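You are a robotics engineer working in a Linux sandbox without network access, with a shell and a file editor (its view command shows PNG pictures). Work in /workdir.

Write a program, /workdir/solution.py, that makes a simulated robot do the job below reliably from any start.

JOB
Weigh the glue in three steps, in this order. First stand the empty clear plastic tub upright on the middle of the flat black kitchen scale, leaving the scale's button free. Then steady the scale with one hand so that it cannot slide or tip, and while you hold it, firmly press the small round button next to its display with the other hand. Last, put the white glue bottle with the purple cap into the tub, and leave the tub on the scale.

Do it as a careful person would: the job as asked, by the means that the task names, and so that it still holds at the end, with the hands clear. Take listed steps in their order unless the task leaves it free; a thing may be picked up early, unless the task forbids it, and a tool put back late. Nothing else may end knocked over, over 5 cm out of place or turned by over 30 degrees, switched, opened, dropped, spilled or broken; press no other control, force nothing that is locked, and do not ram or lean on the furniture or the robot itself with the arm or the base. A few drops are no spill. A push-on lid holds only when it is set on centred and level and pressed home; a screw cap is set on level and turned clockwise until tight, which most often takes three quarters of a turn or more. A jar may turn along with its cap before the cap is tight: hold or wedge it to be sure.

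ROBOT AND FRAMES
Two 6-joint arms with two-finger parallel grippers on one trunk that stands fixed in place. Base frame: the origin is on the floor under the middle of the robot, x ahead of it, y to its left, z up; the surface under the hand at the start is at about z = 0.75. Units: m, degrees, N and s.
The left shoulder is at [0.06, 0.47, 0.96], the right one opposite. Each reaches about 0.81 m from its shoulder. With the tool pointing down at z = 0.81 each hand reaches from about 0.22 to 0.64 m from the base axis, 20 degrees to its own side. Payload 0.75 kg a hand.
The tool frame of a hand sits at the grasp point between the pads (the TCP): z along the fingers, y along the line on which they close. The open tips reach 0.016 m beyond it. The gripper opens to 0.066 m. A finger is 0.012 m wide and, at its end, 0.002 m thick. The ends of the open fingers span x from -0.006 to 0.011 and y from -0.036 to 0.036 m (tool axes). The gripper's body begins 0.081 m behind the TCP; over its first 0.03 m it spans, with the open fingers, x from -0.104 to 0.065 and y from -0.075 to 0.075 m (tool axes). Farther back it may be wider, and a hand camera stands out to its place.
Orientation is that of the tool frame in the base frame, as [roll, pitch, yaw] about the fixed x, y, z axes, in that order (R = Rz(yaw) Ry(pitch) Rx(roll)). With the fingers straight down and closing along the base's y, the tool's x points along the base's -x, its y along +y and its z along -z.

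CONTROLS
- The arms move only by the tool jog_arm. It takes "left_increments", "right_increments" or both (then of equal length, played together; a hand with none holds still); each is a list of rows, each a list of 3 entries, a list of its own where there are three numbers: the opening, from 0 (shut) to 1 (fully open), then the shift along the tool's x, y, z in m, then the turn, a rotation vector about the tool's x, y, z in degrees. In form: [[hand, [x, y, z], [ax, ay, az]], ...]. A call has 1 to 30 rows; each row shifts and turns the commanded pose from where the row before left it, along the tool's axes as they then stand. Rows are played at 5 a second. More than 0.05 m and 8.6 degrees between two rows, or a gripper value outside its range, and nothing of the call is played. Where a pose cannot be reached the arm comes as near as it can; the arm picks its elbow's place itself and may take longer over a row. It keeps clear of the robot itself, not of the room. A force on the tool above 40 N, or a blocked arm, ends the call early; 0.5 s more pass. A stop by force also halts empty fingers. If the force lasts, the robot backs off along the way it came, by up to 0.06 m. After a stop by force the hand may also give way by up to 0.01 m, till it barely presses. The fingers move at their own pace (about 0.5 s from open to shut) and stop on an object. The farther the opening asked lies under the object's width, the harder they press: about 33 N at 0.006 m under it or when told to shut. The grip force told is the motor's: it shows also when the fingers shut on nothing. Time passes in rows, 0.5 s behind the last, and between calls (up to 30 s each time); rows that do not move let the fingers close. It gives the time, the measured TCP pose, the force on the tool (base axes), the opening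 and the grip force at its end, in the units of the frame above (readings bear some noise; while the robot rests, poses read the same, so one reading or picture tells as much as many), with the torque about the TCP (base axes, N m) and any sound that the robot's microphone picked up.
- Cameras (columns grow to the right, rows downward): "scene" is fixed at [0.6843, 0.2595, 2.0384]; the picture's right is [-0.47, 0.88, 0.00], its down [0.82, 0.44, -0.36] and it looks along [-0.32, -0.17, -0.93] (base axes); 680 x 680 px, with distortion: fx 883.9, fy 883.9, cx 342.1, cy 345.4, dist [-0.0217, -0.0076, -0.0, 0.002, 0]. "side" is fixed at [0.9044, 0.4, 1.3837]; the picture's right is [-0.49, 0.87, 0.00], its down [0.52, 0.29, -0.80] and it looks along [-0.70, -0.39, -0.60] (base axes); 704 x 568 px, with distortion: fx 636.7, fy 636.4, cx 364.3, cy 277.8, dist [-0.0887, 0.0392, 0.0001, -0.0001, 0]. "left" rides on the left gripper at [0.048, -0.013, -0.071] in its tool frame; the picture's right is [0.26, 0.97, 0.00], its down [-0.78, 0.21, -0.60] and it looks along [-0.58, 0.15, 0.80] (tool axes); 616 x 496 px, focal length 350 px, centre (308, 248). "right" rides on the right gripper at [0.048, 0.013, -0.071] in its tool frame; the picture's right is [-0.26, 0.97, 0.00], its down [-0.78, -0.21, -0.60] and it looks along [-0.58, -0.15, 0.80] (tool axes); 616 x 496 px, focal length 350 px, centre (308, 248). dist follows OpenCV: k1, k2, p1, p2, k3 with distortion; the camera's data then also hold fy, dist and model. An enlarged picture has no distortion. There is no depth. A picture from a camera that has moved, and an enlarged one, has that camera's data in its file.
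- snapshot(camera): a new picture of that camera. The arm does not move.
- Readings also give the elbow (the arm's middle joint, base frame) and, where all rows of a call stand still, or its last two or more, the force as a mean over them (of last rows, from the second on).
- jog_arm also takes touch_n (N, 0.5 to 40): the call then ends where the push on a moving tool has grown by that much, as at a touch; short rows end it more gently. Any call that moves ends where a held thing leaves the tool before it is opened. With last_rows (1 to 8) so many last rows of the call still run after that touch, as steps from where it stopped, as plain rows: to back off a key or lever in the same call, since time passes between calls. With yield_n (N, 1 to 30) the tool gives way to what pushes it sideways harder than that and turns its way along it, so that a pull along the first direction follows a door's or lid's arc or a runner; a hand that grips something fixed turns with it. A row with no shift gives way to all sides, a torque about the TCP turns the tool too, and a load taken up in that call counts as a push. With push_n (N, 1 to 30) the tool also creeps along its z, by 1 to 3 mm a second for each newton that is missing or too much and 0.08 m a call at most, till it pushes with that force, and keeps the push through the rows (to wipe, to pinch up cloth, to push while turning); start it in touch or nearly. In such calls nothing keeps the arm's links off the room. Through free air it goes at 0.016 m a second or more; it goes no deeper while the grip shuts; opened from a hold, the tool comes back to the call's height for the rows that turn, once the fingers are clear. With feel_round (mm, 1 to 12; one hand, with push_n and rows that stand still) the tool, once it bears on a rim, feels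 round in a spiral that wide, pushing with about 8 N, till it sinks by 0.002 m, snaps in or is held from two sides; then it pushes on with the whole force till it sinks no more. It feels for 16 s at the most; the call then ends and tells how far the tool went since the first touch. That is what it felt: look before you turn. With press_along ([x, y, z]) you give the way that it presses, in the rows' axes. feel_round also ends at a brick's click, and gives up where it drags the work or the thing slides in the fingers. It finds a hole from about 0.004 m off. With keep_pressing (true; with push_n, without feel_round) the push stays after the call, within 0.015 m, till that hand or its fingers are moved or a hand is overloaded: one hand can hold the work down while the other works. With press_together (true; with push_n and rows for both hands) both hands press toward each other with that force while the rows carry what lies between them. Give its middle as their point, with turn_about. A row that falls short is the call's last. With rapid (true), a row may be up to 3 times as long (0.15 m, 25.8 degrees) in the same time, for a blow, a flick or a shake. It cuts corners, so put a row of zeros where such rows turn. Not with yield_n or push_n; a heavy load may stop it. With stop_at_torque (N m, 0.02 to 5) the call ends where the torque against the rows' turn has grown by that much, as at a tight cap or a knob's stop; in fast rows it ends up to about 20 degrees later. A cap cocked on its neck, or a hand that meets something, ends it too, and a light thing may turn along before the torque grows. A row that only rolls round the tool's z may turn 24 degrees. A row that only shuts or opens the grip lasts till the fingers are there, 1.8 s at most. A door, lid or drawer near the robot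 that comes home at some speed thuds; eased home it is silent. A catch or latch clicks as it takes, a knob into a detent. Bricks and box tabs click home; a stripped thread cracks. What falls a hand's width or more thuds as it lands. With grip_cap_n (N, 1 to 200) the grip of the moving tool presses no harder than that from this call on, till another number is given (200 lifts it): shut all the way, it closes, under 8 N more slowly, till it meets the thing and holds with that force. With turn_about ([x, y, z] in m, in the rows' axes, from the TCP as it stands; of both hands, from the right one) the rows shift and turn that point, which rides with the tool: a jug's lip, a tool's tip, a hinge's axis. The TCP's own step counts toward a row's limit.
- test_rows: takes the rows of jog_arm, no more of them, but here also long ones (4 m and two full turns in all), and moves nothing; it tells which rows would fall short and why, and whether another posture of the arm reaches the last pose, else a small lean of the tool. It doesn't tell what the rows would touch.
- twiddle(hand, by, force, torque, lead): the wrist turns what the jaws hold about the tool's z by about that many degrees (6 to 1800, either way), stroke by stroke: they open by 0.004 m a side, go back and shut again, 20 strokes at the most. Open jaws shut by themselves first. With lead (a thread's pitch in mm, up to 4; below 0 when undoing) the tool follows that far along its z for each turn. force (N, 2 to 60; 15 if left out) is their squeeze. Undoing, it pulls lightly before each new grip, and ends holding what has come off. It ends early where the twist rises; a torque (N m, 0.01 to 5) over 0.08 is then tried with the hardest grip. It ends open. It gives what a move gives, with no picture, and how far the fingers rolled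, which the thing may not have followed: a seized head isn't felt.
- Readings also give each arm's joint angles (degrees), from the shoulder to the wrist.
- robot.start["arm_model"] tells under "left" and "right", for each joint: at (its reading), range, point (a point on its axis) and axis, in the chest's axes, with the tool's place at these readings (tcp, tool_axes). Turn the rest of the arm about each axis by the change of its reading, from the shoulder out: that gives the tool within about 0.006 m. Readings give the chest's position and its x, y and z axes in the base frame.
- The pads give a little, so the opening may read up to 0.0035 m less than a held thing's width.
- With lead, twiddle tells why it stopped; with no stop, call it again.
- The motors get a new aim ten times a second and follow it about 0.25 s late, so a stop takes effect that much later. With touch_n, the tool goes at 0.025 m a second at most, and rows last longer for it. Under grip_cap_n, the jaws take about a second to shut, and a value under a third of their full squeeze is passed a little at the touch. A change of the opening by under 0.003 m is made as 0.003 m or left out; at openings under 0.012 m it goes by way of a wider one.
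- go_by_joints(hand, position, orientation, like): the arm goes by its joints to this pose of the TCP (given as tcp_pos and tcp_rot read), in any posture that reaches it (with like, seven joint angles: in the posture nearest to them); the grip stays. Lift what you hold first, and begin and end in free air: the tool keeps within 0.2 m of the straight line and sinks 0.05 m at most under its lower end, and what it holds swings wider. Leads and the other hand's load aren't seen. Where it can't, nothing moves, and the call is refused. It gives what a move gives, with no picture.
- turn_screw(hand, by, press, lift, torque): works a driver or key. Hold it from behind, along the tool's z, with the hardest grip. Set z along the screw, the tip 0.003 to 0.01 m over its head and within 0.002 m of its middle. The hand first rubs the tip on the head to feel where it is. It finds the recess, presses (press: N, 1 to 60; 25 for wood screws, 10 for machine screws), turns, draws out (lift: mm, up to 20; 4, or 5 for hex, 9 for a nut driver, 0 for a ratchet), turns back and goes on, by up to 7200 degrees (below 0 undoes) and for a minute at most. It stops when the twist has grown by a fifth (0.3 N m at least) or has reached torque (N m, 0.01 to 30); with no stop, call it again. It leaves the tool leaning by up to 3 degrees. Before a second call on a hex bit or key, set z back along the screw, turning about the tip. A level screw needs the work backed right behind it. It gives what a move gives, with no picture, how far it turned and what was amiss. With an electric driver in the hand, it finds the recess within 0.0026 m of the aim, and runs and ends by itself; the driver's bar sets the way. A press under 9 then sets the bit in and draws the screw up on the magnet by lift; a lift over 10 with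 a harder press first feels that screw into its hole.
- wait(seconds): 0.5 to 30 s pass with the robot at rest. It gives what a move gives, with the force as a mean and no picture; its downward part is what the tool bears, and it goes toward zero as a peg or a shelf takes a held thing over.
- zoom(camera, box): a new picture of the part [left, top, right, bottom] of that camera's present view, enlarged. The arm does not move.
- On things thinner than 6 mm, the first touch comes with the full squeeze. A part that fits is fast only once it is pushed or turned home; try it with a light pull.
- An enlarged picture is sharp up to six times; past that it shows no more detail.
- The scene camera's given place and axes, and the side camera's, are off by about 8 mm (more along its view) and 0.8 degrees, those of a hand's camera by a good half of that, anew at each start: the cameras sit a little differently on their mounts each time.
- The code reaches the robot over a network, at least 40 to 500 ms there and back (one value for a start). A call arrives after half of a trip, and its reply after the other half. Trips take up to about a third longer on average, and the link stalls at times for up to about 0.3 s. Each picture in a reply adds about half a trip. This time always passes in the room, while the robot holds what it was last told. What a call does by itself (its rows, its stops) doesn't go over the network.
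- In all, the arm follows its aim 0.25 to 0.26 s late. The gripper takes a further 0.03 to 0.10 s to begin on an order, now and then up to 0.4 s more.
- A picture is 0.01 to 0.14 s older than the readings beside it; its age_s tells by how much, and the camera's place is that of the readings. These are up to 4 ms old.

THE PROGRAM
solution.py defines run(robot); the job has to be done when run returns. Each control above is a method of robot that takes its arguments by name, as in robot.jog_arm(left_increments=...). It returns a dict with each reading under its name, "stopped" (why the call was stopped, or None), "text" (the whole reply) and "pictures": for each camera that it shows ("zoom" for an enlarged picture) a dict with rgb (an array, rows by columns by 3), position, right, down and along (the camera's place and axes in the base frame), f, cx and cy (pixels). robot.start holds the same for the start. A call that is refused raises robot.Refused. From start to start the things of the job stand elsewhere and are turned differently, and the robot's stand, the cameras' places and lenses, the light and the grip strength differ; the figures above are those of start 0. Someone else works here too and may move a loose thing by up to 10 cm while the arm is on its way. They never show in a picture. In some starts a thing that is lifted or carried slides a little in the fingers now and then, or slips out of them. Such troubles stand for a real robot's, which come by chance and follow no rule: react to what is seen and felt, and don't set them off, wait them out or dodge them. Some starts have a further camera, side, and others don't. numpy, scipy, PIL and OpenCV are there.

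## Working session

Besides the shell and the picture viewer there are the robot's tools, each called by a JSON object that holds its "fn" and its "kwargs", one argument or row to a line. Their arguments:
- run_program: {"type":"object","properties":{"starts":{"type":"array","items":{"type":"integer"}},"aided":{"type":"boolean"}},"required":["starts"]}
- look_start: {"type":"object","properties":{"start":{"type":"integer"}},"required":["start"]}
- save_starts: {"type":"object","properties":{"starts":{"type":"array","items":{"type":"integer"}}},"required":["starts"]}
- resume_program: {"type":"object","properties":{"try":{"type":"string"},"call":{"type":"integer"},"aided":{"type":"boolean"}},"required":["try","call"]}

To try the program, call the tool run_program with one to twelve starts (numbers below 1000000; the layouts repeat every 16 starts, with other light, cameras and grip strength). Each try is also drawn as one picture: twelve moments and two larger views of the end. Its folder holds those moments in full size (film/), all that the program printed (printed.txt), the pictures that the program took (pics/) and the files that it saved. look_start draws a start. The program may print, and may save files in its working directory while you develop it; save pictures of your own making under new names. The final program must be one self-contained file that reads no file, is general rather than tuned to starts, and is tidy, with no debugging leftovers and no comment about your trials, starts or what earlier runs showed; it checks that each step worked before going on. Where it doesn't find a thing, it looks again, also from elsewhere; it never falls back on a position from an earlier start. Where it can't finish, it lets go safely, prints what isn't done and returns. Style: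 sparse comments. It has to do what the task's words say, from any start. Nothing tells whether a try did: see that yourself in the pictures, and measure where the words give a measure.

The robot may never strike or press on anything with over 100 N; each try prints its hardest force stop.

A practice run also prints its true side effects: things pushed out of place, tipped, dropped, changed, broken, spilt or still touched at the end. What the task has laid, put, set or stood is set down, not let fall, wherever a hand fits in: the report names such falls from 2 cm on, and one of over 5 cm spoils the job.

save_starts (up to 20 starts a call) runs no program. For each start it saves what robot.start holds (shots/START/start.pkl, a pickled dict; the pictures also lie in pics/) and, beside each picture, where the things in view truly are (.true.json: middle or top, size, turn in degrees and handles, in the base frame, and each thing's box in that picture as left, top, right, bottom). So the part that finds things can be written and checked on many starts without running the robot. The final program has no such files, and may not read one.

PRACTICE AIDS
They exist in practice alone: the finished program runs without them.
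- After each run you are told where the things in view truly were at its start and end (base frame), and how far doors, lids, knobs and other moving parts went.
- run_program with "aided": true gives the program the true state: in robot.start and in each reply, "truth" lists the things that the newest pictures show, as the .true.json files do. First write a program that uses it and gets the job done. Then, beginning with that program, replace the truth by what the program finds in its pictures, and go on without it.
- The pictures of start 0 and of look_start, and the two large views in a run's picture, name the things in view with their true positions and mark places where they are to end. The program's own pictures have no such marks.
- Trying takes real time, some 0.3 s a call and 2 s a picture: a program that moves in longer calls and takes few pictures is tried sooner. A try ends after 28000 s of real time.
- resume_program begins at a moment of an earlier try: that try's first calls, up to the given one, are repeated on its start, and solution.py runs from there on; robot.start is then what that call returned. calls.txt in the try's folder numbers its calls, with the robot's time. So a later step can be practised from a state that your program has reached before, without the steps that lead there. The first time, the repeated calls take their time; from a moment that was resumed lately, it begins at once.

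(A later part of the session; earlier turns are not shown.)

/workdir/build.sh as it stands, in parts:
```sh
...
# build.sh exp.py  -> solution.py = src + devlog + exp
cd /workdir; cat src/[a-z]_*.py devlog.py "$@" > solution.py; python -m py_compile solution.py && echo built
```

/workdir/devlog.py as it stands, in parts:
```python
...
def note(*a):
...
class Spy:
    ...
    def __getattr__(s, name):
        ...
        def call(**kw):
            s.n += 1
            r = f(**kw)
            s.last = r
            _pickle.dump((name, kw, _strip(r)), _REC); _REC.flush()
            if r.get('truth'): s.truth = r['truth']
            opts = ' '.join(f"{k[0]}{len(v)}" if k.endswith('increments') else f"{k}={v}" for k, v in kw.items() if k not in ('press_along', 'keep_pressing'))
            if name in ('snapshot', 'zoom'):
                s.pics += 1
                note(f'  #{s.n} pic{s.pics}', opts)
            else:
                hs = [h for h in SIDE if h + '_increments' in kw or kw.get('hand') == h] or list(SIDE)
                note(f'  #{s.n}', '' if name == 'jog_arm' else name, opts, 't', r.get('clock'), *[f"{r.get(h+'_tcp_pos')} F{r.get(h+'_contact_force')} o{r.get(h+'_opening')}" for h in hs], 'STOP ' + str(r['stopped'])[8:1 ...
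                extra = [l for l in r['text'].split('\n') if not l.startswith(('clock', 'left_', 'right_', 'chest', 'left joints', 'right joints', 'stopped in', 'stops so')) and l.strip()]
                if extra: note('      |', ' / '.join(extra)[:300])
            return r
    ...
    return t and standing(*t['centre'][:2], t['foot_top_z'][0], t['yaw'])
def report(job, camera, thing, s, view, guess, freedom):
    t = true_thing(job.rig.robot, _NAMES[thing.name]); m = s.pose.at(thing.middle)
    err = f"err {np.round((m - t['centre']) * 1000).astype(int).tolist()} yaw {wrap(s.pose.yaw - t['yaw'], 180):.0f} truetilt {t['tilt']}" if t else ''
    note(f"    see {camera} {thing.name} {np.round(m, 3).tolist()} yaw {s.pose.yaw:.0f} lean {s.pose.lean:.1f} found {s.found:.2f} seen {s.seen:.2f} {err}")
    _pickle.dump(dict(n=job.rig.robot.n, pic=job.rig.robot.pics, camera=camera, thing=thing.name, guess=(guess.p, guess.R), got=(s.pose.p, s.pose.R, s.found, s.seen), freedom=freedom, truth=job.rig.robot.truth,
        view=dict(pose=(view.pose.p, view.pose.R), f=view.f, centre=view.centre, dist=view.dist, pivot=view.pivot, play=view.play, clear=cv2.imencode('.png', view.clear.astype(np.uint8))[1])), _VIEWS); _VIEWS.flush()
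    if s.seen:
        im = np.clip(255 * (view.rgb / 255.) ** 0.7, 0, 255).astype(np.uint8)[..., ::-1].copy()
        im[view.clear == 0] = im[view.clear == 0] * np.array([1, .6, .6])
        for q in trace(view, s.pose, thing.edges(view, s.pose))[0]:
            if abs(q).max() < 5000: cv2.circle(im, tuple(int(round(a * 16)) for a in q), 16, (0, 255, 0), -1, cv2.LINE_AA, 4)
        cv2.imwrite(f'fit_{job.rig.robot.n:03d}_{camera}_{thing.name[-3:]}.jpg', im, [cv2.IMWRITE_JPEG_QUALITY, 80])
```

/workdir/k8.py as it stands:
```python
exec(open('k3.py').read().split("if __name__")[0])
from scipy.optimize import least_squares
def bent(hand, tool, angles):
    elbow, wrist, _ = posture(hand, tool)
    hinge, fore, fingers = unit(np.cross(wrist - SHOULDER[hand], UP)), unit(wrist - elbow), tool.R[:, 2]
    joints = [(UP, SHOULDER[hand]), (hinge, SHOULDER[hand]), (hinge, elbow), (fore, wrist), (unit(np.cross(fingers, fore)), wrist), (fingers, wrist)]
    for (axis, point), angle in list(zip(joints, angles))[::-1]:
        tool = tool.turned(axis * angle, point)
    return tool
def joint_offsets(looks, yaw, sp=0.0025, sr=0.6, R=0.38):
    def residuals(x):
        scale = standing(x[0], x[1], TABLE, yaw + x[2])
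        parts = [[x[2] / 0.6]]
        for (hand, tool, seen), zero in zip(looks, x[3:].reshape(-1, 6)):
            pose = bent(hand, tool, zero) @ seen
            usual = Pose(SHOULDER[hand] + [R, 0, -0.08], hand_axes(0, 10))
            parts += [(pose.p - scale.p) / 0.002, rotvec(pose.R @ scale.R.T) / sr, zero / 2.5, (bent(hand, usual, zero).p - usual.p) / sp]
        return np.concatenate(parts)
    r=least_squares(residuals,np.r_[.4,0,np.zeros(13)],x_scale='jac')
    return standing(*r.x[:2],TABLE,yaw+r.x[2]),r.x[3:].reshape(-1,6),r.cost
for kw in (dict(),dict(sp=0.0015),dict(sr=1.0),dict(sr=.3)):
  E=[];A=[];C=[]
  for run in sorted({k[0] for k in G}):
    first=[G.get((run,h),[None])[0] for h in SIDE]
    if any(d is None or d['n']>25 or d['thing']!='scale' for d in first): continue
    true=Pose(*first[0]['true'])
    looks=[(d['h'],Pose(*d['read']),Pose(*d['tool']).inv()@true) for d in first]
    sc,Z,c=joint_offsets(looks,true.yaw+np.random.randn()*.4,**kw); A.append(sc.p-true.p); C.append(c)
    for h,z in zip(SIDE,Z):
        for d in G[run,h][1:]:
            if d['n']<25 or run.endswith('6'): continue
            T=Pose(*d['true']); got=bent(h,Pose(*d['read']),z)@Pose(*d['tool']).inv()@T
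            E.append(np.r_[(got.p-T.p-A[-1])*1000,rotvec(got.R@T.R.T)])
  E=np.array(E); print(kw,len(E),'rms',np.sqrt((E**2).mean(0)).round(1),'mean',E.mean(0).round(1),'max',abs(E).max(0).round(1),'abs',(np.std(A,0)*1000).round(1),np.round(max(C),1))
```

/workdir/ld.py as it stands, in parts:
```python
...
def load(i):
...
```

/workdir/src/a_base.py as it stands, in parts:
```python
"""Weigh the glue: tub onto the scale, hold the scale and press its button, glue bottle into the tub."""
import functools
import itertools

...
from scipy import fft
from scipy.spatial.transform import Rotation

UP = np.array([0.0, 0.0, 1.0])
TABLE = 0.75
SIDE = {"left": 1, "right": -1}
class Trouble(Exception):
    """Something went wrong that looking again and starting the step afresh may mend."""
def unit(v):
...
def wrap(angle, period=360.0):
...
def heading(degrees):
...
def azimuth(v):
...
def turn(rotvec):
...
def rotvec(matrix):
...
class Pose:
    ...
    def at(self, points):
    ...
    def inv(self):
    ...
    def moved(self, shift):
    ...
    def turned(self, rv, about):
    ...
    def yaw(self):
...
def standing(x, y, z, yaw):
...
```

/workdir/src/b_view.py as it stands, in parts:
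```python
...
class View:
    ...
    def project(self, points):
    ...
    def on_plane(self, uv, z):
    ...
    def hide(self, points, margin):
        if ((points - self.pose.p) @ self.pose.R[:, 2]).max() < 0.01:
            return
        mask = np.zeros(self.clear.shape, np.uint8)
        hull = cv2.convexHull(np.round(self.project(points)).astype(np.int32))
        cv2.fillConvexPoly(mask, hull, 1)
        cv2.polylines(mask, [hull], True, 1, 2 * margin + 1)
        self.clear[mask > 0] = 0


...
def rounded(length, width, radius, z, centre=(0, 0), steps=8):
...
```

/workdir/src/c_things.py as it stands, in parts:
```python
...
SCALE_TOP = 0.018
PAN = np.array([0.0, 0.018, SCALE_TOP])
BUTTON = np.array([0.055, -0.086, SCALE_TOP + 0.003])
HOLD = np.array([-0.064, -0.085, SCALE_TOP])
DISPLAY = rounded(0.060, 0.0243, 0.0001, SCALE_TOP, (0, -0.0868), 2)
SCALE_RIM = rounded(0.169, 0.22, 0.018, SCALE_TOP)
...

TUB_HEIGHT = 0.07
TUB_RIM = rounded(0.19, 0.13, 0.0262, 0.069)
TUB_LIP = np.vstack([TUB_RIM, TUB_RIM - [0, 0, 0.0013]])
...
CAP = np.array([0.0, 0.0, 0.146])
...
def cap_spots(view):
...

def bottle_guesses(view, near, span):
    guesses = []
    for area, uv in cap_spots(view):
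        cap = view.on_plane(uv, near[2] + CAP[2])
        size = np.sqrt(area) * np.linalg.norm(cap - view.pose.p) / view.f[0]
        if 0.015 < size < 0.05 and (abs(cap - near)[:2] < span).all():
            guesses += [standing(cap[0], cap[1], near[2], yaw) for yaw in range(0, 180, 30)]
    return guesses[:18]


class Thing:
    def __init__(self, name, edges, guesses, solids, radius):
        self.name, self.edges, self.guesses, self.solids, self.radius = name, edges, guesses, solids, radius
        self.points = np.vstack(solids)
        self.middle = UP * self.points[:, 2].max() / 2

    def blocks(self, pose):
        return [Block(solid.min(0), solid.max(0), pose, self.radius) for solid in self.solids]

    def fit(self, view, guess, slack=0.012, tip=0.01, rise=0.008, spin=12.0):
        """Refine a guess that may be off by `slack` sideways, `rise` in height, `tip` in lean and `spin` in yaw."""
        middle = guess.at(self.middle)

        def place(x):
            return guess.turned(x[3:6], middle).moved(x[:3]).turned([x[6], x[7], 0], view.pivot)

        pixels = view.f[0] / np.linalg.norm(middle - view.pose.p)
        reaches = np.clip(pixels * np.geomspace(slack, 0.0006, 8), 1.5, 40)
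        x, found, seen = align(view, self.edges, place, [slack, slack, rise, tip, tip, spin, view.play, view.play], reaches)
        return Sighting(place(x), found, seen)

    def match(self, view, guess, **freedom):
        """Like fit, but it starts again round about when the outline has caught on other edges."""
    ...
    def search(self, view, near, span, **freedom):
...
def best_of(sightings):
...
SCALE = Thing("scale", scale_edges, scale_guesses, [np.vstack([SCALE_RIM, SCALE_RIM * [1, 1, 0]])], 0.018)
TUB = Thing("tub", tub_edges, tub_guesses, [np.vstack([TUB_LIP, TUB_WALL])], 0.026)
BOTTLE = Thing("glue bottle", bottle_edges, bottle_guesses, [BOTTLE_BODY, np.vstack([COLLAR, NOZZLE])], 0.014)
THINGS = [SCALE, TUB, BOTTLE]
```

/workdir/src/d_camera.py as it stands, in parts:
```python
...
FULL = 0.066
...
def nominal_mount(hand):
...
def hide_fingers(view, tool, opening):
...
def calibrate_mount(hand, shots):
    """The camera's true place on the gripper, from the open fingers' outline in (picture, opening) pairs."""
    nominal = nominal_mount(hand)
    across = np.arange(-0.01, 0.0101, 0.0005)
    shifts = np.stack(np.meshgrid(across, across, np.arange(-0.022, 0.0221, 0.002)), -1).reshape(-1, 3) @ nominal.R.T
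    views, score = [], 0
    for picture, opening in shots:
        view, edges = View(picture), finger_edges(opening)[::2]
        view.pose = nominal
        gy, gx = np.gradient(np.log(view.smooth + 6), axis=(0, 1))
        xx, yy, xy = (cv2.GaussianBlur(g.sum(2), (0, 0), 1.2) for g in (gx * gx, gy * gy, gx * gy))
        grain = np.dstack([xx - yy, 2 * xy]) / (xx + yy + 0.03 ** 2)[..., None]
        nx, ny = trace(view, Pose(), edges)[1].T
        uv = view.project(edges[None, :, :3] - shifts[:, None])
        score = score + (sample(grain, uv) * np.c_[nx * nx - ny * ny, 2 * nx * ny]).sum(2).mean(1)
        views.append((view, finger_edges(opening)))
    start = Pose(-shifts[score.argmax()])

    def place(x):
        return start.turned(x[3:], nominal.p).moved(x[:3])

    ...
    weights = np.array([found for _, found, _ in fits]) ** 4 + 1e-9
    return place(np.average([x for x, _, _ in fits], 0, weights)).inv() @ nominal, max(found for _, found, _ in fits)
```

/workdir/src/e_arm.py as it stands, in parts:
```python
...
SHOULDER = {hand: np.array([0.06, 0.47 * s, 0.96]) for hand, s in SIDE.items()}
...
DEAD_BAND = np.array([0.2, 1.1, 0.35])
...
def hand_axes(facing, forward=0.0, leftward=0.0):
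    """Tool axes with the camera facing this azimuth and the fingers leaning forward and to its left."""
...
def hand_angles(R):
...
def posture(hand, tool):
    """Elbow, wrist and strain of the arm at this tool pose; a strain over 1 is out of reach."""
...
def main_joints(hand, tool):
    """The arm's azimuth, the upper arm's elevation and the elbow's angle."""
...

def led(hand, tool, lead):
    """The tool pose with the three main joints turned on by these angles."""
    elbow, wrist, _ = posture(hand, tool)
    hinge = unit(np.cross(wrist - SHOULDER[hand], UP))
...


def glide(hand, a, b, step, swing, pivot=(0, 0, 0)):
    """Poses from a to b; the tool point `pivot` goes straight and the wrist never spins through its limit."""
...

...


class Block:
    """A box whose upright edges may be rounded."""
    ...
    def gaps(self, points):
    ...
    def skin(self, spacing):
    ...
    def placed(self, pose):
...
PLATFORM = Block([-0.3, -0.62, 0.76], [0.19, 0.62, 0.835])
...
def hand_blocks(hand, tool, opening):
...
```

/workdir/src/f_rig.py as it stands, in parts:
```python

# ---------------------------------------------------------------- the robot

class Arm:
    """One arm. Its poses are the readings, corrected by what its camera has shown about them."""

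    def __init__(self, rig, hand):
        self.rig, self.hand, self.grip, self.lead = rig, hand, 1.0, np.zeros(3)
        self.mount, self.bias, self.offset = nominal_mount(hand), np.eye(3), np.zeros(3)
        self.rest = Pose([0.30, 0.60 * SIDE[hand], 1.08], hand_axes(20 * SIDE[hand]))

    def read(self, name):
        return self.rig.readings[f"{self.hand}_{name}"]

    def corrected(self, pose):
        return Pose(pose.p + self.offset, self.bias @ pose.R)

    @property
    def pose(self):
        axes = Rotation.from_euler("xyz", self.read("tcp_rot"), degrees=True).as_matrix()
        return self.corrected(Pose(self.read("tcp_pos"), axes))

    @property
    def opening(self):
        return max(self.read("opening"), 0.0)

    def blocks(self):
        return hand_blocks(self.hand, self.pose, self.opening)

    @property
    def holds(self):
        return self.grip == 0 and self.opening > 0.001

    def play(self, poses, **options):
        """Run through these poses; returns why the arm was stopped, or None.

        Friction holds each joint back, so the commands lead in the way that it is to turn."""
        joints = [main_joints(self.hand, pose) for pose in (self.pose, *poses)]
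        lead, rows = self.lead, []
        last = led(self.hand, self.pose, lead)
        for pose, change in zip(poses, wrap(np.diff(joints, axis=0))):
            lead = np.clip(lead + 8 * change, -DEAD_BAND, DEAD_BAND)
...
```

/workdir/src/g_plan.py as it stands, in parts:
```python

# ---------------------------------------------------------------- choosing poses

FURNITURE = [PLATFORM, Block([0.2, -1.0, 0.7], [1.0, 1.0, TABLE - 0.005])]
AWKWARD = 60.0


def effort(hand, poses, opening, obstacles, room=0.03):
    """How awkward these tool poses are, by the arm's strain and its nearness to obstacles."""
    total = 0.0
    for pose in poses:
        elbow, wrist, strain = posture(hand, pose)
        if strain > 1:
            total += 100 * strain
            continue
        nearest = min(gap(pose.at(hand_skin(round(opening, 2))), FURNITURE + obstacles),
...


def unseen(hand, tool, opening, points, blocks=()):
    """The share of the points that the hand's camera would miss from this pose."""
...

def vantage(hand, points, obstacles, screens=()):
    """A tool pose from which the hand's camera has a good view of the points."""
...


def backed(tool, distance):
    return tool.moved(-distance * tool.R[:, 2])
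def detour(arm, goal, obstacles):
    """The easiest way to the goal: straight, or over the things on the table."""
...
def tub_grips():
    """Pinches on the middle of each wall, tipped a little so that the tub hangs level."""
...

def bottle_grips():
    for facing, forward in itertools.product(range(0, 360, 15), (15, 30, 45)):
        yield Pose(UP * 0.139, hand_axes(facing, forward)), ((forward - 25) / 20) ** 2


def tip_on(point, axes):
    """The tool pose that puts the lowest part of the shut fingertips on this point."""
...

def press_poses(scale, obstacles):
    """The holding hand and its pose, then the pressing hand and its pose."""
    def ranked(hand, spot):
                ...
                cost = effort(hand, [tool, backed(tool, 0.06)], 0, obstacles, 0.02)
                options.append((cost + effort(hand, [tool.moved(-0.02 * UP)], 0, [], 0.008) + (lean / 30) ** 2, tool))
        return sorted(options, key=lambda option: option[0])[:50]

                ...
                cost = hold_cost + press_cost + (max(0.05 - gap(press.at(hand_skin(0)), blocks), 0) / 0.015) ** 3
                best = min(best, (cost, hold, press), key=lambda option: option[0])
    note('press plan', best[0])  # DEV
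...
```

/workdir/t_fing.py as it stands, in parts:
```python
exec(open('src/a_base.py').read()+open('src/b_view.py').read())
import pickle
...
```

```bash
cd /workdir; cp -r src src_v1; python - <<'E'
def sub(p,a,b):
    s=open(p).read(); assert a in s,(p,a); open(p,'w').write(s.replace(a,b))
def cut(p,a,b,new):
    s=open(p).read(); i=s.index(a); j=s.index(b,i) if b else len(s); open(p,'w').write(s[:i]+new+s[j:])
sub('src/a_base.py','import functools\n','import copy\nimport functools\n')
sub('src/a_base.py','from scipy.spatial','from scipy.optimize import least_squares\nfrom scipy.spatial')
sub('src/b_view.py','''        self.clear[mask > 0] = 0
''','''        self.clear = self.clear * (mask == 0)
''')
cut('src/c_things.py','def bottle_guesses','class Thing:','''def bottle_guesses(view, near, span):
    """Upright, leaning and lying poses that put the cap on a purple spot."""
    attitudes = [turn(UP * yaw) for yaw in range(0, 180, 30)]
    attitudes += [turn(UP * yaw) @ turn([lean, 0, 0]) for lean in (90, 55) for yaw in range(0, 360, 15)]
    guesses = []
    for (area, uv), axes in itertools.product(cap_spots(view)[:4], attitudes):
        cap = view.on_plane(uv, near[2] - ((BOTTLE.points - CAP) @ axes[2]).min())
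        size = np.sqrt(area) * np.linalg.norm(cap - view.pose.p) / view.f[0]
        guess = Pose(cap - axes @ CAP, axes)
        if 0.015 < size < 0.05 and (abs(guess.at(BOTTLE.middle) - near)[:2] < span).all():
            guesses.append(guess)
    return guesses


''')
sub('src/c_things.py','''    def fit(self, view, guess, slack=0.012, tip=0.01, rise=0.008, spin=12.0):
        """Refine a guess that may be off by `slack` sideways, `rise` in height, `tip` in lean and `spin` in yaw."""
        middle = guess.at(self.middle)
''','''    def bounds(self, pose, margin):
        points = pose.at(self.points)
        return points + np.sign(points - pose.at(self.middle)) * margin

    def foot(self, pose):
        points = pose.at(self.points)
        lowest = points[:, 2].min()
        return np.r_[points[points[:, 2] < lowest + 0.003].mean(0)[:2], lowest]

    def fit(self, view, guess, slack=0.012, tip=0.01, rise=0.008, spin=12.0):
        """Refine a guess that may be off by `slack` sideways, `rise` in height, `tip` in lean and `spin` in yaw."""
        middle, tip = guess.at(self.middle), tip if guess.lean < 20 else 8.0
''')
cut('src/e_arm.py','def led(','def glide(','''def bent(hand, tool, angles):
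    """The tool pose with the arm's six joints turned on by these angles."""
    elbow, wrist, _ = posture(hand, tool)
    shoulder, fore, fingers = SHOULDER[hand], unit(wrist - elbow), tool.R[:, 2]
    hinge = unit(np.cross(wrist - shoulder, UP))
    axes = np.array([UP, hinge, hinge, fore, unit(np.cross(fingers, fore)), fingers]) * np.reshape(angles, (6, 1))
    for axis, point in zip(axes[::-1], (wrist, wrist, wrist, elbow, shoulder, shoulder)):
        tool = tool.turned(axis, point)
    return tool


def joint_offsets(looks, yaw):
    """The scale's pose and each arm's true less its read joint angles, from (hand, reading, scale in tool) looks.

    The offsets are taken to be a few degrees, and to shift a hand in a usual posture by a few millimetres only."""
    def unpack(x):
        return standing(x[0], x[1], TABLE, yaw + x[2]), dict(zip(SIDE, x[3:].reshape(2, 6)))

    def residuals(x):
        scale, offsets = unpack(x)
        parts = [x[2:3] / 0.6, x[3:] / 2.5]
        for hand, angles in offsets.items():
            usual = Pose(SHOULDER[hand] + [0.38, 0, -0.08], hand_axes(0, 10))
            parts.append((bent(hand, usual, angles).p - usual.p) / 0.0025)
        for hand, reading, seen in looks:
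            pose = bent(hand, reading, offsets[hand]) @ seen
            parts += [(pose.p - scale.p) / 0.002, rotvec(pose.R @ scale.R.T) / 0.8]
        return np.concatenate(parts)

    result = least_squares(residuals, np.r_[0.4, np.zeros(14)], x_scale="jac")
    note('joint offsets', result.cost, result.x)  # DEV
    if result.cost > 40:
        raise Trouble("the hands' views of the scale do not agree")
    return unpack(result.x)


''')
open('src/f_rig.py','w').write('''# ---------------------------------------------------------------- the robot

class Arm:
    """One arm. Its poses are the readings, corrected by its joints' offsets."""

    def __init__(self, rig, hand):
        self.rig, self.hand, self.grip, self.held = rig, hand, 1.0, Pose()
        self.mount, self.offsets, self.lead = nominal_mount(hand), np.zeros(6), np.zeros(3)
        self.rest = Pose([0.30, 0.60 * SIDE[hand], 1.08], hand_axes(20 * SIDE[hand]))

    def read(self, name):
        return self.rig.readings[f"{self.hand}_{name}"]

    @property
    def reading(self):
        return Pose(self.read("tcp_pos"), Rotation.from_euler("xyz", self.read("tcp_rot"), degrees=True).as_matrix())

    @property
    def pose(self):
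        return bent(self.hand, self.reading, self.offsets)

    @property
    def opening(self):
        return max(self.read("opening"), 0.0)

    @property
    def holds(self):
        return self.grip == 0 and self.opening > 0.001

    def blocks(self):
        return hand_blocks(self.hand, self.pose, self.opening)

    def command(self, pose, lead):
        return bent(self.hand, pose, np.r_[lead, 0, 0, 0] - self.offsets)

    def play(self, poses, **options):
        """Run through these poses. Friction holds each joint back, so the commands lead in the way that it is to turn."""
        joints = [main_joints(self.hand, pose) for pose in (self.pose, *poses)]
        lead, last, rows = self.lead, self.command(self.pose, self.lead), []
        for pose, change in zip(poses, wrap(np.diff(joints, axis=0))):
            lead = np.clip(lead + 8 * change, -DEAD_BAND, DEAD_BAND)
            aim = self.command(pose, lead)
            shift, spin = aim.p - last.p, rotvec(last.R.T @ aim.R)
            count = int(max(np.linalg.norm(shift) / 0.049, np.linalg.norm(spin) / 8.5)) + 1
            for k in range(count):
                axes = last.R @ turn(spin * k / count)
                rows.append([self.grip, (axes.T @ shift / count).tolist(), (spin / count).tolist()])
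            last = aim
        for first in range(0, len(rows), 30):
            self.rig.readings = self.rig.call("jog_arm", **{f"{self.hand}_increments": rows[first:first + 30]}, **options)
            if self.rig.readings["stopped"]:
                self.lead = np.zeros(3)
                raise Trouble(f"the {self.hand} arm was {self.rig.readings['stopped']}")
        self.lead = np.clip(lead + wrap(joints[-1] - main_joints(self.hand, self.pose)), -DEAD_BAND, DEAD_BAND)
        note('        miss', self.pose.p - poses[-1].p, 'lead', self.lead)  # DEV

    def route(self, goals, step, pivot=(0, 0, 0)):
        return [pose for a, b in zip([self.pose, *goals], goals)
                for pose in glide(self.hand, a, b, step, min(300 * step, 7.5), pivot)]

    def go(self, *goals, step=0.04, within=0.03, limit=0.045, pivot=(0, 0, 0)):
        """Move through the goals, then make up for the joints' lag till the last is nearly met."""
        for _ in range(4):
            self.play(self.route(goals, step, pivot))
            miss = np.linalg.norm(goals[-1].p - self.pose.p)
            if miss > limit:
                raise Trouble(f"the {self.hand} arm did not get through")
            if miss < within:
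                break
            goals, step = goals[-1:], min(step, 0.015)

    def push(self, way, force, rows, **options):
        self.play([self.pose.moved(0.002 * way)] * rows, push_n=force, press_along=(self.reading.R.T @ way).tolist(), **options)

    def land(self):
        """Sink gently till the hand or its load bears on something."""
        for _ in range(12):
            before = self.pose.p[2]
            self.push(-UP, 3, 8)
            if before - self.pose.p[2] < 0.006:
                break

    def set_grip(self, grip):
        if grip != self.grip:
            self.grip = grip
            self.play([self.pose] * 2)


class Rig:
    def __init__(self, robot):
        self.robot, self.readings = robot, robot.start
        self.arms = {hand: Arm(self, hand) for hand in SIDE}
        self.fixed = {name: Pose() for name in ("scene", "side") if name in robot.start["pictures"]}
        self.frames = {name: View(picture) for name, picture in robot.start["pictures"].items()}

    def call(self, control, **arguments):
        try:
            return getattr(self.robot, control)(**arguments)
        except self.robot.Refused as refusal:
            raise Trouble(f"{control} was refused: {refusal}") from refusal

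    def other(self, arm):
        return next(a for a in self.arms.values() if a is not arm)

    def box_round(self, camera, points):
        """The part of a camera's picture that holds these points, or None if that is most of it."""
        frame = self.frames[camera]
        if camera in self.arms:
            frame.pose = self.arms[camera].pose @ self.arms[camera].mount
        else:
            points = self.fixed[camera].inv().at(points)
        size, uv = np.array(frame.clear.shape[::-1]), frame.project(points)
        low, high = np.clip(uv.min(0), 0, size), np.clip(uv.max(0), 0, size)
        half = np.maximum((high - low) / 2, size.min() / 10)
        middle = np.clip((low + high) / 2, half, size - half)
        if (2 * half / size).max() < 0.8:
            return [int(v) for v in (*(middle - half), *(middle + half))]
        return None

    def picture(self, camera, box=None):
        if box:
            return self.call("zoom", camera=camera, box=box)["pictures"]["zoom"]
        return self.call("snapshot", camera=camera)["pictures"][camera]

    def view(self, camera, points=None):
        """A new picture in the common frame, enlarged round the points, with the arms masked out."""
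        view, arm = View(self.picture(camera, points is not None and self.box_round(camera, points))), self.arms.get(camera)
        if arm:
            tool = bent(camera, view.pose @ nominal_mount(camera).inv(), arm.offsets)
            view.pose, view.pivot, view.play = tool @ arm.mount, tool.p, 0.8
            hide_fingers(view, tool, arm.opening)
        else:
            view.pose = self.fixed[camera] @ view.pose
        for block in (b for a in self.arms.values() if a is not arm for b in a.blocks()):
            view.hide(block.skin(1.0), 3)
        return view


''')
p='src/g_plan.py'
cut(p,'\n\n# ----','def effort(','''# ---------------------------------------------------------------- choosing poses

BENCH_TOP = Block([0.2, -1.0, 0.7], [1.0, 1.0, TABLE - 0.005])
BENCH_BACK = Block([0.62, -1.0, 0.7], [1.0, 1.0, TABLE + 0.08])
FURNITURE = [PLATFORM, BENCH_TOP, BENCH_BACK]
AWKWARD = 60.0
DICE = np.random.default_rng(0)


def cheapest(options):
    return min(options, key=lambda option: option[0])


''')
cut(p,'def vantage(','def backed(','''def vantage(hand, points, obstacles, whim, screens=(), side=0):
    """A tool pose from which the hand's camera has a good view of the points. A whim adds chance to the costs."""
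    target, options = points.mean(0), []
    outward = azimuth(target - SHOULDER[hand])
    for swing, slope, distance in itertools.product(range(-60, 61, 20), (38, 50, 62, 74), (0.3, 0.35, 0.4)):
        axes = hand_axes(outward + swing - 12 * SIDE[hand], 68 - slope)
        eye = target + distance * (np.sin(np.radians(slope)) * UP - np.cos(np.radians(slope)) * heading(outward + swing))
        tool = Pose(eye - axes @ nominal_mount(hand).p, axes)
        cost = effort(hand, [tool], FULL, obstacles, 0.05) + 15 * unseen(hand, tool, FULL, points, screens)
        cost += ((swing - side) / 40) ** 2 + ((slope - 50) / 25) ** 2 + 8 * distance + (max(0.96 - tool.p[2], 0) / 0.04) ** 2
        options.append((cost + whim * DICE.random(), tool))
    return cheapest(options)[1]


''')
cut(p,'def bottle_grips(','def tip_on(','''def bottle_grips():
    for facing, forward in itertools.product(range(0, 360, 15), (-60, -45, -30, 15, 30, 45, 60, 70)):
        yield Pose(UP * 0.139, hand_axes(facing, forward)), min(((forward - 25) / 20) ** 2, 6)


''')
sub(p,'def press_poses(scale, obstacles):','def press_poses(scale, obstacles, whim):')
sub(p,'''                options.append((cost + effort(hand, [tool.moved(-0.02 * UP)], 0, [], 0.008) + (lean / 30) ** 2, tool))
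''','''                cost += effort(hand, [tool.moved(0.02 * bearing(hand, tool))], 0, [], 0.008) + (lean / 30) ** 2
                options.append((cost + whim * DICE.random(), tool))
''')
sub(p,'best = min(best, (cost, hold, press), key=lambda option: option[0])','best = cheapest([best, (cost, hold, press)])')
sub(p,'def press_poses(','''def bearing(hand, tool):
    """The way to command a soft arm so that it pushes straight down and does not skid outward."""
    return unit(0.35 * heading(azimuth(SHOULDER[hand] - tool.p)) - UP)


def press_poses(''')
s=open(p).read().rstrip()+'\n\n\n'; open(p,'w').write(s)
s=open('src/e_arm.py').read().rstrip()+'\n\n\n'; open('src/e_arm.py','w').write(s)
s=open('src/c_things.py').read().rstrip()+'\n\n\n'; open('src/c_things.py','w').write(s)
s=open('src/d_camera.py').read().rstrip()+'\n\n\n'; open('src/d_camera.py','w').write(s)
E
rm src/h_job.py
cat > src/h_bench.py <<'E'
# ---------------------------------------------------------------- keeping track of the things

SURE = 0.6
WORK_AREA, WORK_SPAN = np.array([0.42, 0.0, TABLE]), np.array([0.24, 0.56])


def upright(pose):
    return standing(*pose.p, pose.yaw)


class Bench:
    def __init__(self, rig):
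        self.rig, self.places = rig, {}

    def obstacles(self, arm, but=None):
        things = [block for thing, pose in self.places.items() if thing is not but for block in thing.blocks(pose)]
        return things + self.rig.other(arm).blocks()

    def masked(self, view, thing):
        """The view without the things that may stand on this one."""
        view = copy.copy(view)
        for cover in THINGS[THINGS.index(thing) + 1:]:
            if cover in self.places:
                view.hide(self.places[cover].at(cover.points), 3)
        return view

    def find(self, view, thing, guess, span, **freedom):
        view = self.masked(view, thing)
        sighting = thing.match(view, guess, **freedom)
        if sighting.found < 0.8:
            near = np.r_[guess.at(thing.middle)[:2], thing.foot(guess)[2]]
            sighting = best_of([sighting, thing.search(view, near, span, **freedom)])
        report(self, thing, sighting, view, guess, freedom)  # DEV
        return sighting

    def look(self, camera, thing, guess, span=0.03, **freedom):
        return self.find(self.rig.view(camera, thing.bounds(guess, span)), thing, guess, span, **freedom)

    def support(self, thing, point):
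        """The height of what a thing would stand on at this point."""
        for base, top in ((TUB, TUB_FLOOR), (SCALE, SCALE_TOP)):
            place = self.places.get(base)
            if THINGS.index(base) < THINGS.index(thing) and place:
                if base.blocks(place)[0].gaps(np.r_[point[:2], place.at(base.middle)[2]]) < 0:
                    return place.p[2] + top
        return TABLE

    def scan(self, camera, things):
        """Search a camera's whole picture, and check each thing in an enlarged one; returns the things not found."""
        view, missing = self.rig.view(camera), list(things)
        for thing in reversed(things):
            sighting = thing.fit(view, self.places[thing]) if thing in self.places else best_of([])
            if sighting.merit < 0.75:
                sighting = best_of([sighting, thing.search(view, WORK_AREA, WORK_SPAN, rise=0.02)])
            if sighting.merit > 0.35:
                sighting = self.look(camera, thing, sighting.pose, rise=0.02)
            if sighting.merit > SURE:
                self.places[thing] = sighting.pose
                missing.remove(thing)
        for thing in (thing for thing in things if thing not in missing):
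            place = self.places[thing]
            foot, ray = thing.foot(place), place.at(thing.middle) - view.pose.p
            self.places[thing] = place.moved(ray * (self.support(thing, foot) - foot[2]) / ray[2])
        return missing

    def first_sight(self, arm):
        """The arm's reading and the scale in its tool frame, while the camera's aim may still be well off."""
        place = self.places[SCALE]
        view = self.masked(self.rig.view(arm.hand, SCALE.bounds(place, 0.05)), SCALE)
        eye, best, seen = view.pose, best_of([]), None
        for tilt in [0 * UP] + [5 * heading(angle) for angle in range(0, 360, 60)]:
            if best.found < 0.85:
                view.pose, view.play = eye.turned(tilt, view.pivot), 4.0
                sighting = SCALE.search(view, place.p, 0.06)
                report(self, SCALE, sighting, view, place, {})  # DEV
                if sighting.merit > best.merit:
                    best, seen = sighting, arm.mount @ view.pose.inv() @ sighting.pose
        if best.merit < SURE:
            raise Trouble(f"the {arm.hand} hand does not see the scale")
        return arm.hand, eye @ arm.mount.inv(), seen

    def locate(self, arm, thing, guess, spot, leeway, **freedom):
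        """A thing's pose as this hand sees it; the given spot on it has to be within the leeway of the guess."""
        sighting = self.look(arm.hand, thing, guess, leeway + 0.005, **freedom)
        pose = sighting.pose
        if thing is not SCALE and abs((guess.inv() @ pose).yaw) > 90:
            pose = pose @ standing(0, 0, 0, 180)
        if sighting.found < 0.55 or sighting.seen < 0.1 or np.linalg.norm(pose.at(spot) - guess.at(spot)) > leeway:
            raise Trouble(f"the {thing.name} is not where it was")
        return pose

    def see_load(self, view, arm, thing):
        """Find how the load hangs now: it may have slid, or swung between the pads."""
        best = thing.match(view, arm.pose @ arm.held, tip=4, spin=4)
        for angle in sorted(range(-90, 91, 10), key=abs)[1:]:
            if best.merit < 0.72:
                swung = arm.pose @ Pose(R=turn([0, angle, 0])) @ arm.held
                best = best_of([best, thing.fit(view, swung, tip=4, spin=4)])
        report(self, thing, best, view, arm.pose @ arm.held, dict(tip=4, spin=4))  # DEV
        if best.merit > SURE:
            self.places[thing], arm.held = best.pose, arm.pose.inv() @ best.pose

    def watch(self, arm, thing, base):
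        """See from the other hand where the base stands, and how the load hangs over it."""
        for span in (0.03, 0.13):
            points = np.vstack([base.bounds(self.places[base], span), thing.bounds(self.places[thing], 0.03)])
            view = self.rig.view(self.rig.other(arm).hand, points)
            sighting = self.find(view, base, upright(self.places[base]), span)
            if sighting.merit > SURE:
                level = rotvec(upright(sighting.pose).R @ sighting.pose.R.T)
                self.places[base] = sighting.pose.turned(level, view.pivot)
                view.pose, view.play = view.pose.turned(level, view.pivot), 0.01
                return self.see_load(view, arm, thing)
        raise Trouble(f"the {base.name} is not where it was")


E
cat > src/i_job.py <<'E'
# ---------------------------------------------------------------- the job

class Load:
    """How a thing is taken, and where it is to stand in its base's frame."""

    def __init__(self, thing, base, grips, opening, seats, clearance, keys):
        self.thing, self.base, self.grips, self.opening = thing, base, list(grips), opening
        self.seats, self.clearance, self.keys = seats, clearance, keys


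TUB_LOAD = Load(TUB, SCALE, tub_grips(), 0.8, [standing(*PAN, yaw) for yaw in (0, 180)], 0.035,
                np.vstack([DISPLAY, SCALE_RIM[::4]]))
BOTTLE_LOAD = Load(BOTTLE, TUB, bottle_grips(), 1.0, [standing(0, 0, TUB_FLOOR, yaw) for yaw in range(0, 360, 15)], 0.092,
                   TUB.points[::9])


class Job:
    def __init__(self, robot):
        self.rig = Rig(robot)
        self.bench = Bench(self.rig)
        self.arms, self.places = self.rig.arms, self.bench.places
        self.oriented = self.tared = False
        self.placed, self.whim = set(), 0.0

    def travel(self, arm, goal, within=0.03):
        arm.go(*detour(arm, goal, self.bench.obstacles(arm)), within=within)

    def view_from_hand(self, arm, points, screens=(), side=0):
        self.travel(arm, vantage(arm.hand, points, self.bench.obstacles(arm) + list(screens), self.whim, screens, side))

    def withdraw(self):
        """Bring both arms to rest; whatever is still held is set down first."""
        for arm in sorted(self.arms.values(), key=lambda a: -a.pose.p[2]):
            for _ in range(3):
                try:
                    if arm.holds:
                        self.set_down(arm, 0.8)
                    if arm.pose.p[2] < 0.93:
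                        arm.go(backed(arm.pose, 0.05), step=0.02)
                    if np.linalg.norm(arm.pose.p - arm.rest.p) > 0.05:
                        self.travel(arm, arm.rest)
                    arm.set_grip(1.0)
                    break
                except Trouble as trouble:
                    print(f"While withdrawing: {trouble}.")

    # ---- finding things

    def check_cameras(self):
        first = {hand: (self.rig.robot.start["pictures"][hand], arm.opening) for hand, arm in self.arms.items()}
        self.withdraw()
        for hand, arm in self.arms.items():
            arm.mount = calibrate_mount(hand, [first[hand], (self.rig.picture(hand), arm.opening)])

    def survey(self):
        """Find all three things, with the fixed cameras or else from the hands."""
        missing = THINGS
        for camera in self.rig.fixed:
            missing = missing and self.bench.scan(camera, missing)
        for hand, y in (("right", -0.25), ("left", 0.25), ("right", 0.0), ("left", 0.0), ("right", -0.45), ("left", 0.45)):
            if missing:
                self.view_from_hand(self.arms[hand], rounded(0.25, 0.25, 0.1, TABLE + 0.05, (0.4, y), 2))
                missing = self.bench.scan(hand, missing)
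                self.withdraw()
        if missing:
            raise Trouble(f"the {missing[0].name} is not to be seen")

    def get_bearings(self):
        """Bring all cameras and both arms into one frame, by what each makes of the scale."""
        def fixed_sightings():
            sightings = {camera: self.bench.look(camera, SCALE, self.places[SCALE], 0.05, rise=0.02) for camera in self.rig.fixed}
            return {camera: sighting.pose for camera, sighting in sightings.items() if sighting.merit > SURE}

        before, looks = fixed_sightings(), []
        for side in (-30, 30):
            for arm in self.arms.values():
                self.view_from_hand(arm, self.places[SCALE].at(SCALE_RIM[::4]), side=side)
            looks += [self.bench.first_sight(arm) for arm in self.arms.values()]
        self.withdraw()
        after = fixed_sightings()
        if any(camera not in after or np.linalg.norm(after[camera].p - pose.p) > 0.01 for camera, pose in before.items()):
            raise Trouble("the scale was moved")
        self.places[SCALE], offsets = joint_offsets(looks, self.places[SCALE].yaw)
        for hand, arm in self.arms.items():
            arm.offsets = offsets[hand]
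        for camera, pose in after.items():
            self.rig.fixed[camera] = self.places[SCALE] @ upright(pose).inv()
        self.oriented = True

    # ---- picking and placing

    def best_seat(self, arm, load, grip, obstacles):
        """The cost and pose of the easiest seat for a load that is gripped like this."""
        def cost(goal):
            return effort(arm.hand, [goal, goal.moved(UP * load.clearance)], load.opening * FULL, obstacles)

        return cheapest((cost(self.places[load.base] @ seat @ grip), seat) for seat in load.seats)

    def plan(self, load):
        """The easiest hand, grip and seat for a load."""
        place, picks = self.places[load.thing], []
        obstacles = {arm: self.bench.obstacles(arm, but=load.thing) for arm in self.arms.values()}
        for arm, (grip, cost) in itertools.product(self.arms.values(), load.grips):
            tool = place @ grip
            if tool.R[2, 2] < -0.45:
                cost += effort(arm.hand, [tool, backed(tool, 0.1)], load.opening * FULL, obstacles[arm])
                picks.append((cost + self.whim * DICE.random(), arm, grip))
        best = (AWKWARD, None, None, None)
        for cost, arm, grip in sorted(picks, key=lambda pick: pick[0])[:40]:
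            if cost < best[0]:
                seat_cost, seat = self.best_seat(arm, load, grip, obstacles[arm])
                best = cheapest([best, (cost + seat_cost, arm, grip, seat)])
        if best[1] is None:
            raise Trouble(f"the {load.thing.name} is out of reach")
        note('plan', best[0], best[1].hand, best[2].p, hand_angles((place @ best[2]).R), hand_angles((self.places[load.base] @ best[3] @ best[2]).R))  # DEV
        return best[1:]

    def pick(self, arm, load, grip):
        thing, place = load.thing, self.places[load.thing]
        arm.set_grip(load.opening)
        self.travel(arm, backed(place @ grip, 0.1), 0.015)
        place = self.bench.locate(arm, thing, place, grip.p, 0.03, tip=2)
        arm.go(backed(place @ grip, 0.045), step=0.02, within=0.005)
        place = self.bench.locate(arm, thing, place, grip.p, 0.012)
        arm.go(place @ grip, step=0.012, limit=0.014)
        place = self.bench.locate(arm, thing, place, grip.p, 0.012, slack=0.004)
        if np.linalg.norm((place @ grip).p - arm.pose.p) > 0.003:
            arm.go(place @ grip, step=0.01, within=0.003, limit=0.014)
        self.places[thing], arm.held = place, arm.pose.inv() @ place
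        self.placed.discard(thing)
        arm.set_grip(0.0)
        if not arm.holds:
            raise Trouble(f"the fingers missed the {thing.name}")

    def carry(self, arm, thing, *goals, within=0.006):
        arm.go(*(goal @ arm.held.inv() for goal in goals), step=0.025, within=within, pivot=arm.held.p)
        self.places[thing] = arm.pose @ arm.held
        if not arm.holds:
            raise Trouble(f"the {thing.name} slipped out")

    def lift(self, arm, thing, level):
        place = arm.pose @ arm.held
        if thing.foot(place)[2] < level - 0.008:
            self.carry(arm, thing, place.moved(UP * (level - thing.foot(place)[2])), within=0.008)

    def carry_over(self, arm, thing, goal, level):
        """Lift the load's foot to this level and bring it over the goal, along the free middle of the bench."""
        self.lift(arm, thing, level)
        way = [goal.moved(UP * (level - thing.foot(goal)[2]))]
        poses = glide(arm.hand, arm.pose, way[0] @ arm.held.inv(), 0.01, 2, arm.held.p)
        if len(poses) > 10:
            half = poses[len(poses) // 2] @ arm.held
            way.insert(0, half.moved([np.clip(half.p[0], 0.32, 0.37) - half.p[0], 0, level - thing.foot(half)[2]]))
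        self.carry(arm, thing, *way, within=0.008)

    def deliver(self, arm, load, seat):
        """Bring the load just over its seat, as the other hand's camera sees it."""
        thing, base = load.thing, load.base
        level = (self.places[base] @ seat).p[2] + load.clearance
        if self.places[thing].lean > 20:
            self.lift(arm, thing, level)
            self.bench.see_load(self.rig.view(arm.hand), arm, thing)
        miss = np.ones(3)
        for _ in range(7):
            if np.linalg.norm(miss[:2]) < 0.018:
                self.carry(arm, thing, (self.places[base] @ seat).moved(0.012 * UP), within=0.004)
            else:
                cost, seat = self.best_seat(arm, load, arm.held.inv(), self.bench.obstacles(arm, but=thing))
                if cost > AWKWARD:
                    raise Trouble(f"the {base.name} is out of reach")
                self.carry_over(arm, thing, self.places[base] @ seat, level)
            self.bench.watch(arm, thing, base)
            miss = self.places[thing].p - (self.places[base] @ seat).p
            note('over seat', miss, self.places[thing].lean)  # DEV
            if np.linalg.norm(miss[:2]) < 0.006 and miss[2] < 0.02 and self.places[thing].lean < 5:
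                return
        raise Trouble(f"the {thing.name} will not hang over its place")

    def set_down(self, arm, opening):
        arm.land()
        place = arm.pose @ arm.held
        if not arm.holds:
            raise Trouble("the load slipped out")
        arm.set_grip(opening)
        arm.go(backed(arm.pose, 0.06), step=0.02)
        return place

    def transfer(self, load):
        thing, base = load.thing, load.base
        arm, grip, seat = self.plan(load)
        goals = [(self.places[base] @ seat).moved(UP * height) for height in (0, load.clearance)]
        screens = [block for goal in goals for block in hand_blocks(arm.hand, goal @ grip, 0.01) + thing.blocks(goal)]
        self.view_from_hand(self.rig.other(arm), np.vstack([self.places[base].at(load.keys), goals[1].at(thing.points[::24] * 1.3)]), screens)
        self.pick(arm, load, grip)
        origin = self.places[thing]
        try:
            self.deliver(arm, load, seat)
        except Trouble:
            if arm.holds:
                self.carry_over(arm, thing, origin, goals[1].p[2])
                self.carry(arm, thing, origin.moved(0.012 * UP))
            raise
        self.places[thing] = self.set_down(arm, load.opening)
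        note('set down, height', self.places[thing].p[2] - (self.places[base] @ seat).p[2])  # DEV
        self.placed.add(thing)

    # ---- the button

    def bear_on(self, arm, spot, axes, force, **options):
        scale = self.places[SCALE]
        arm.set_grip(0.0)
        self.travel(arm, backed(tip_on(scale.at(spot), axes), 0.06), 0.008)
        scale = self.bench.locate(arm, SCALE, scale, spot, 0.025)
        arm.go(tip_on(scale.at(spot + 0.022 * UP), axes), step=0.015, within=0.003)
        scale = self.bench.locate(arm, SCALE, scale, spot, 0.012)
        arm.go(tip_on(scale.at(spot + 0.011 * UP), axes), step=0.008, within=0.002)
        arm.go(tip_on(scale.at(spot + 0.004 * UP), axes), step=0.004)
        arm.push(bearing(arm.hand, arm.pose), force, 12, **options)
        miss = arm.pose.p - tip_on(scale.at(spot), axes).p
        note('bear', arm.hand, miss)  # DEV
        if abs(miss[2]) > 0.008 or np.linalg.norm(miss) > 0.015:
            raise Trouble(f"the {arm.hand} hand does not bear on the scale")

    def tare(self):
        obstacles = [block for thing in (TUB, BOTTLE) for block in thing.blocks(self.places[thing])]
        holder, hold, presser, press = press_poses(self.places[SCALE], obstacles, self.whim)
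        holder, presser = self.arms[holder], self.arms[presser]
        try:
            self.bear_on(holder, HOLD, hold.R, 12, keep_pressing=True)
            self.bear_on(presser, BUTTON, press.R, 14)
            if "click" not in self.rig.readings["text"]:
                raise Trouble("the button did not click")
            if holder.read("contact_force")[2] < 4:
                raise Trouble("the scale was not held")
            note('holder', np.array(holder.read("contact_force")))  # DEV
            self.tared = True
        finally:
            for arm in (presser, holder):
                if arm.pose.p[2] < TABLE + 0.08:
                    clear = arm.pose.moved(-0.025 * bearing(arm.hand, arm.pose))
                    arm.go(clear, backed(clear, 0.05), step=0.02)

    # ---- the order of things

    def tub_stands(self):
        tub = self.places[SCALE].inv() @ self.places[TUB]
        note('tub on scale', tub.p, tub.yaw)  # DEV
        centred = np.linalg.norm((tub.p - PAN)[:2]) < (0.025 if self.tared else 0.012)
        return TUB in self.placed and centred and abs(wrap(tub.yaw, 180)) < 15

    def bottle_stands(self):
        bottle = self.places[TUB].inv() @ self.places[BOTTLE]
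        note('bottle in tub', bottle.p, bottle.lean)  # DEV
        return BOTTLE in self.placed and (abs(bottle.p[:2]) < [0.07, 0.04]).all() and bottle.lean < 10

    def steps_left(self):
        steps = [("the tub is not on the middle of the scale", lambda: self.transfer(TUB_LOAD)),
                 ("the button has not been pressed", self.tare),
                 ("the glue bottle has not been stood in the tub", lambda: self.transfer(BOTTLE_LOAD))]
        if not self.oriented:
            return [("the scale has not been found", self.get_bearings), *steps]
        if not self.tub_stands():
            self.tared = False
            return steps
        if not self.tared:
            return steps[1:]
        return [] if self.bottle_stands() else steps[2:]

    def work(self):
        """Look, take the first step that is left, and look again; returns what is not done."""
        self.check_cameras()
        left = self.steps_left()
        for spare in range(12, -1, -1):
            try:
                self.survey()
                left = self.steps_left()
                if not left or not spare:
                    break
                left[0][1]()
                self.whim = 0.0
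            except Trouble as trouble:
                print(f"Looking again, as {trouble}.")
                note('TROUBLE', trouble)  # DEV
                self.whim += 1.5
            self.withdraw()
        return [lack for lack, _ in left]


def run(robot):
    robot = Spy(robot)  # DEV
    lacks = Job(robot).work()
    print(f"Not done: {'; '.join(lacks)}." if lacks else "Done.")
E
python - <<'E'
def sub(p,a,b):
    s=open(p).read(); assert a in s,(p,a); open(p,'w').write(s.replace(a,b))
sub('src/c_things.py','TUB_HEIGHT = 0.07\n','TUB_HEIGHT, TUB_FLOOR = 0.07, 0.003\n')
sub('src/d_camera.py',".inv() @ nominal, max(found for _, found, _ in fits)",".inv() @ nominal")
sub('devlog.py','def report(job, camera, thing, s, view, guess, freedom):\n','def report(job, thing, s, view, guess, freedom):\n    camera = job.rig.robot.camera\n')
sub('devlog.py',"                s.pics += 1\n","                s.pics += 1; s.camera = kw['camera']\n")
E
./build.sh
```

```text
built
```

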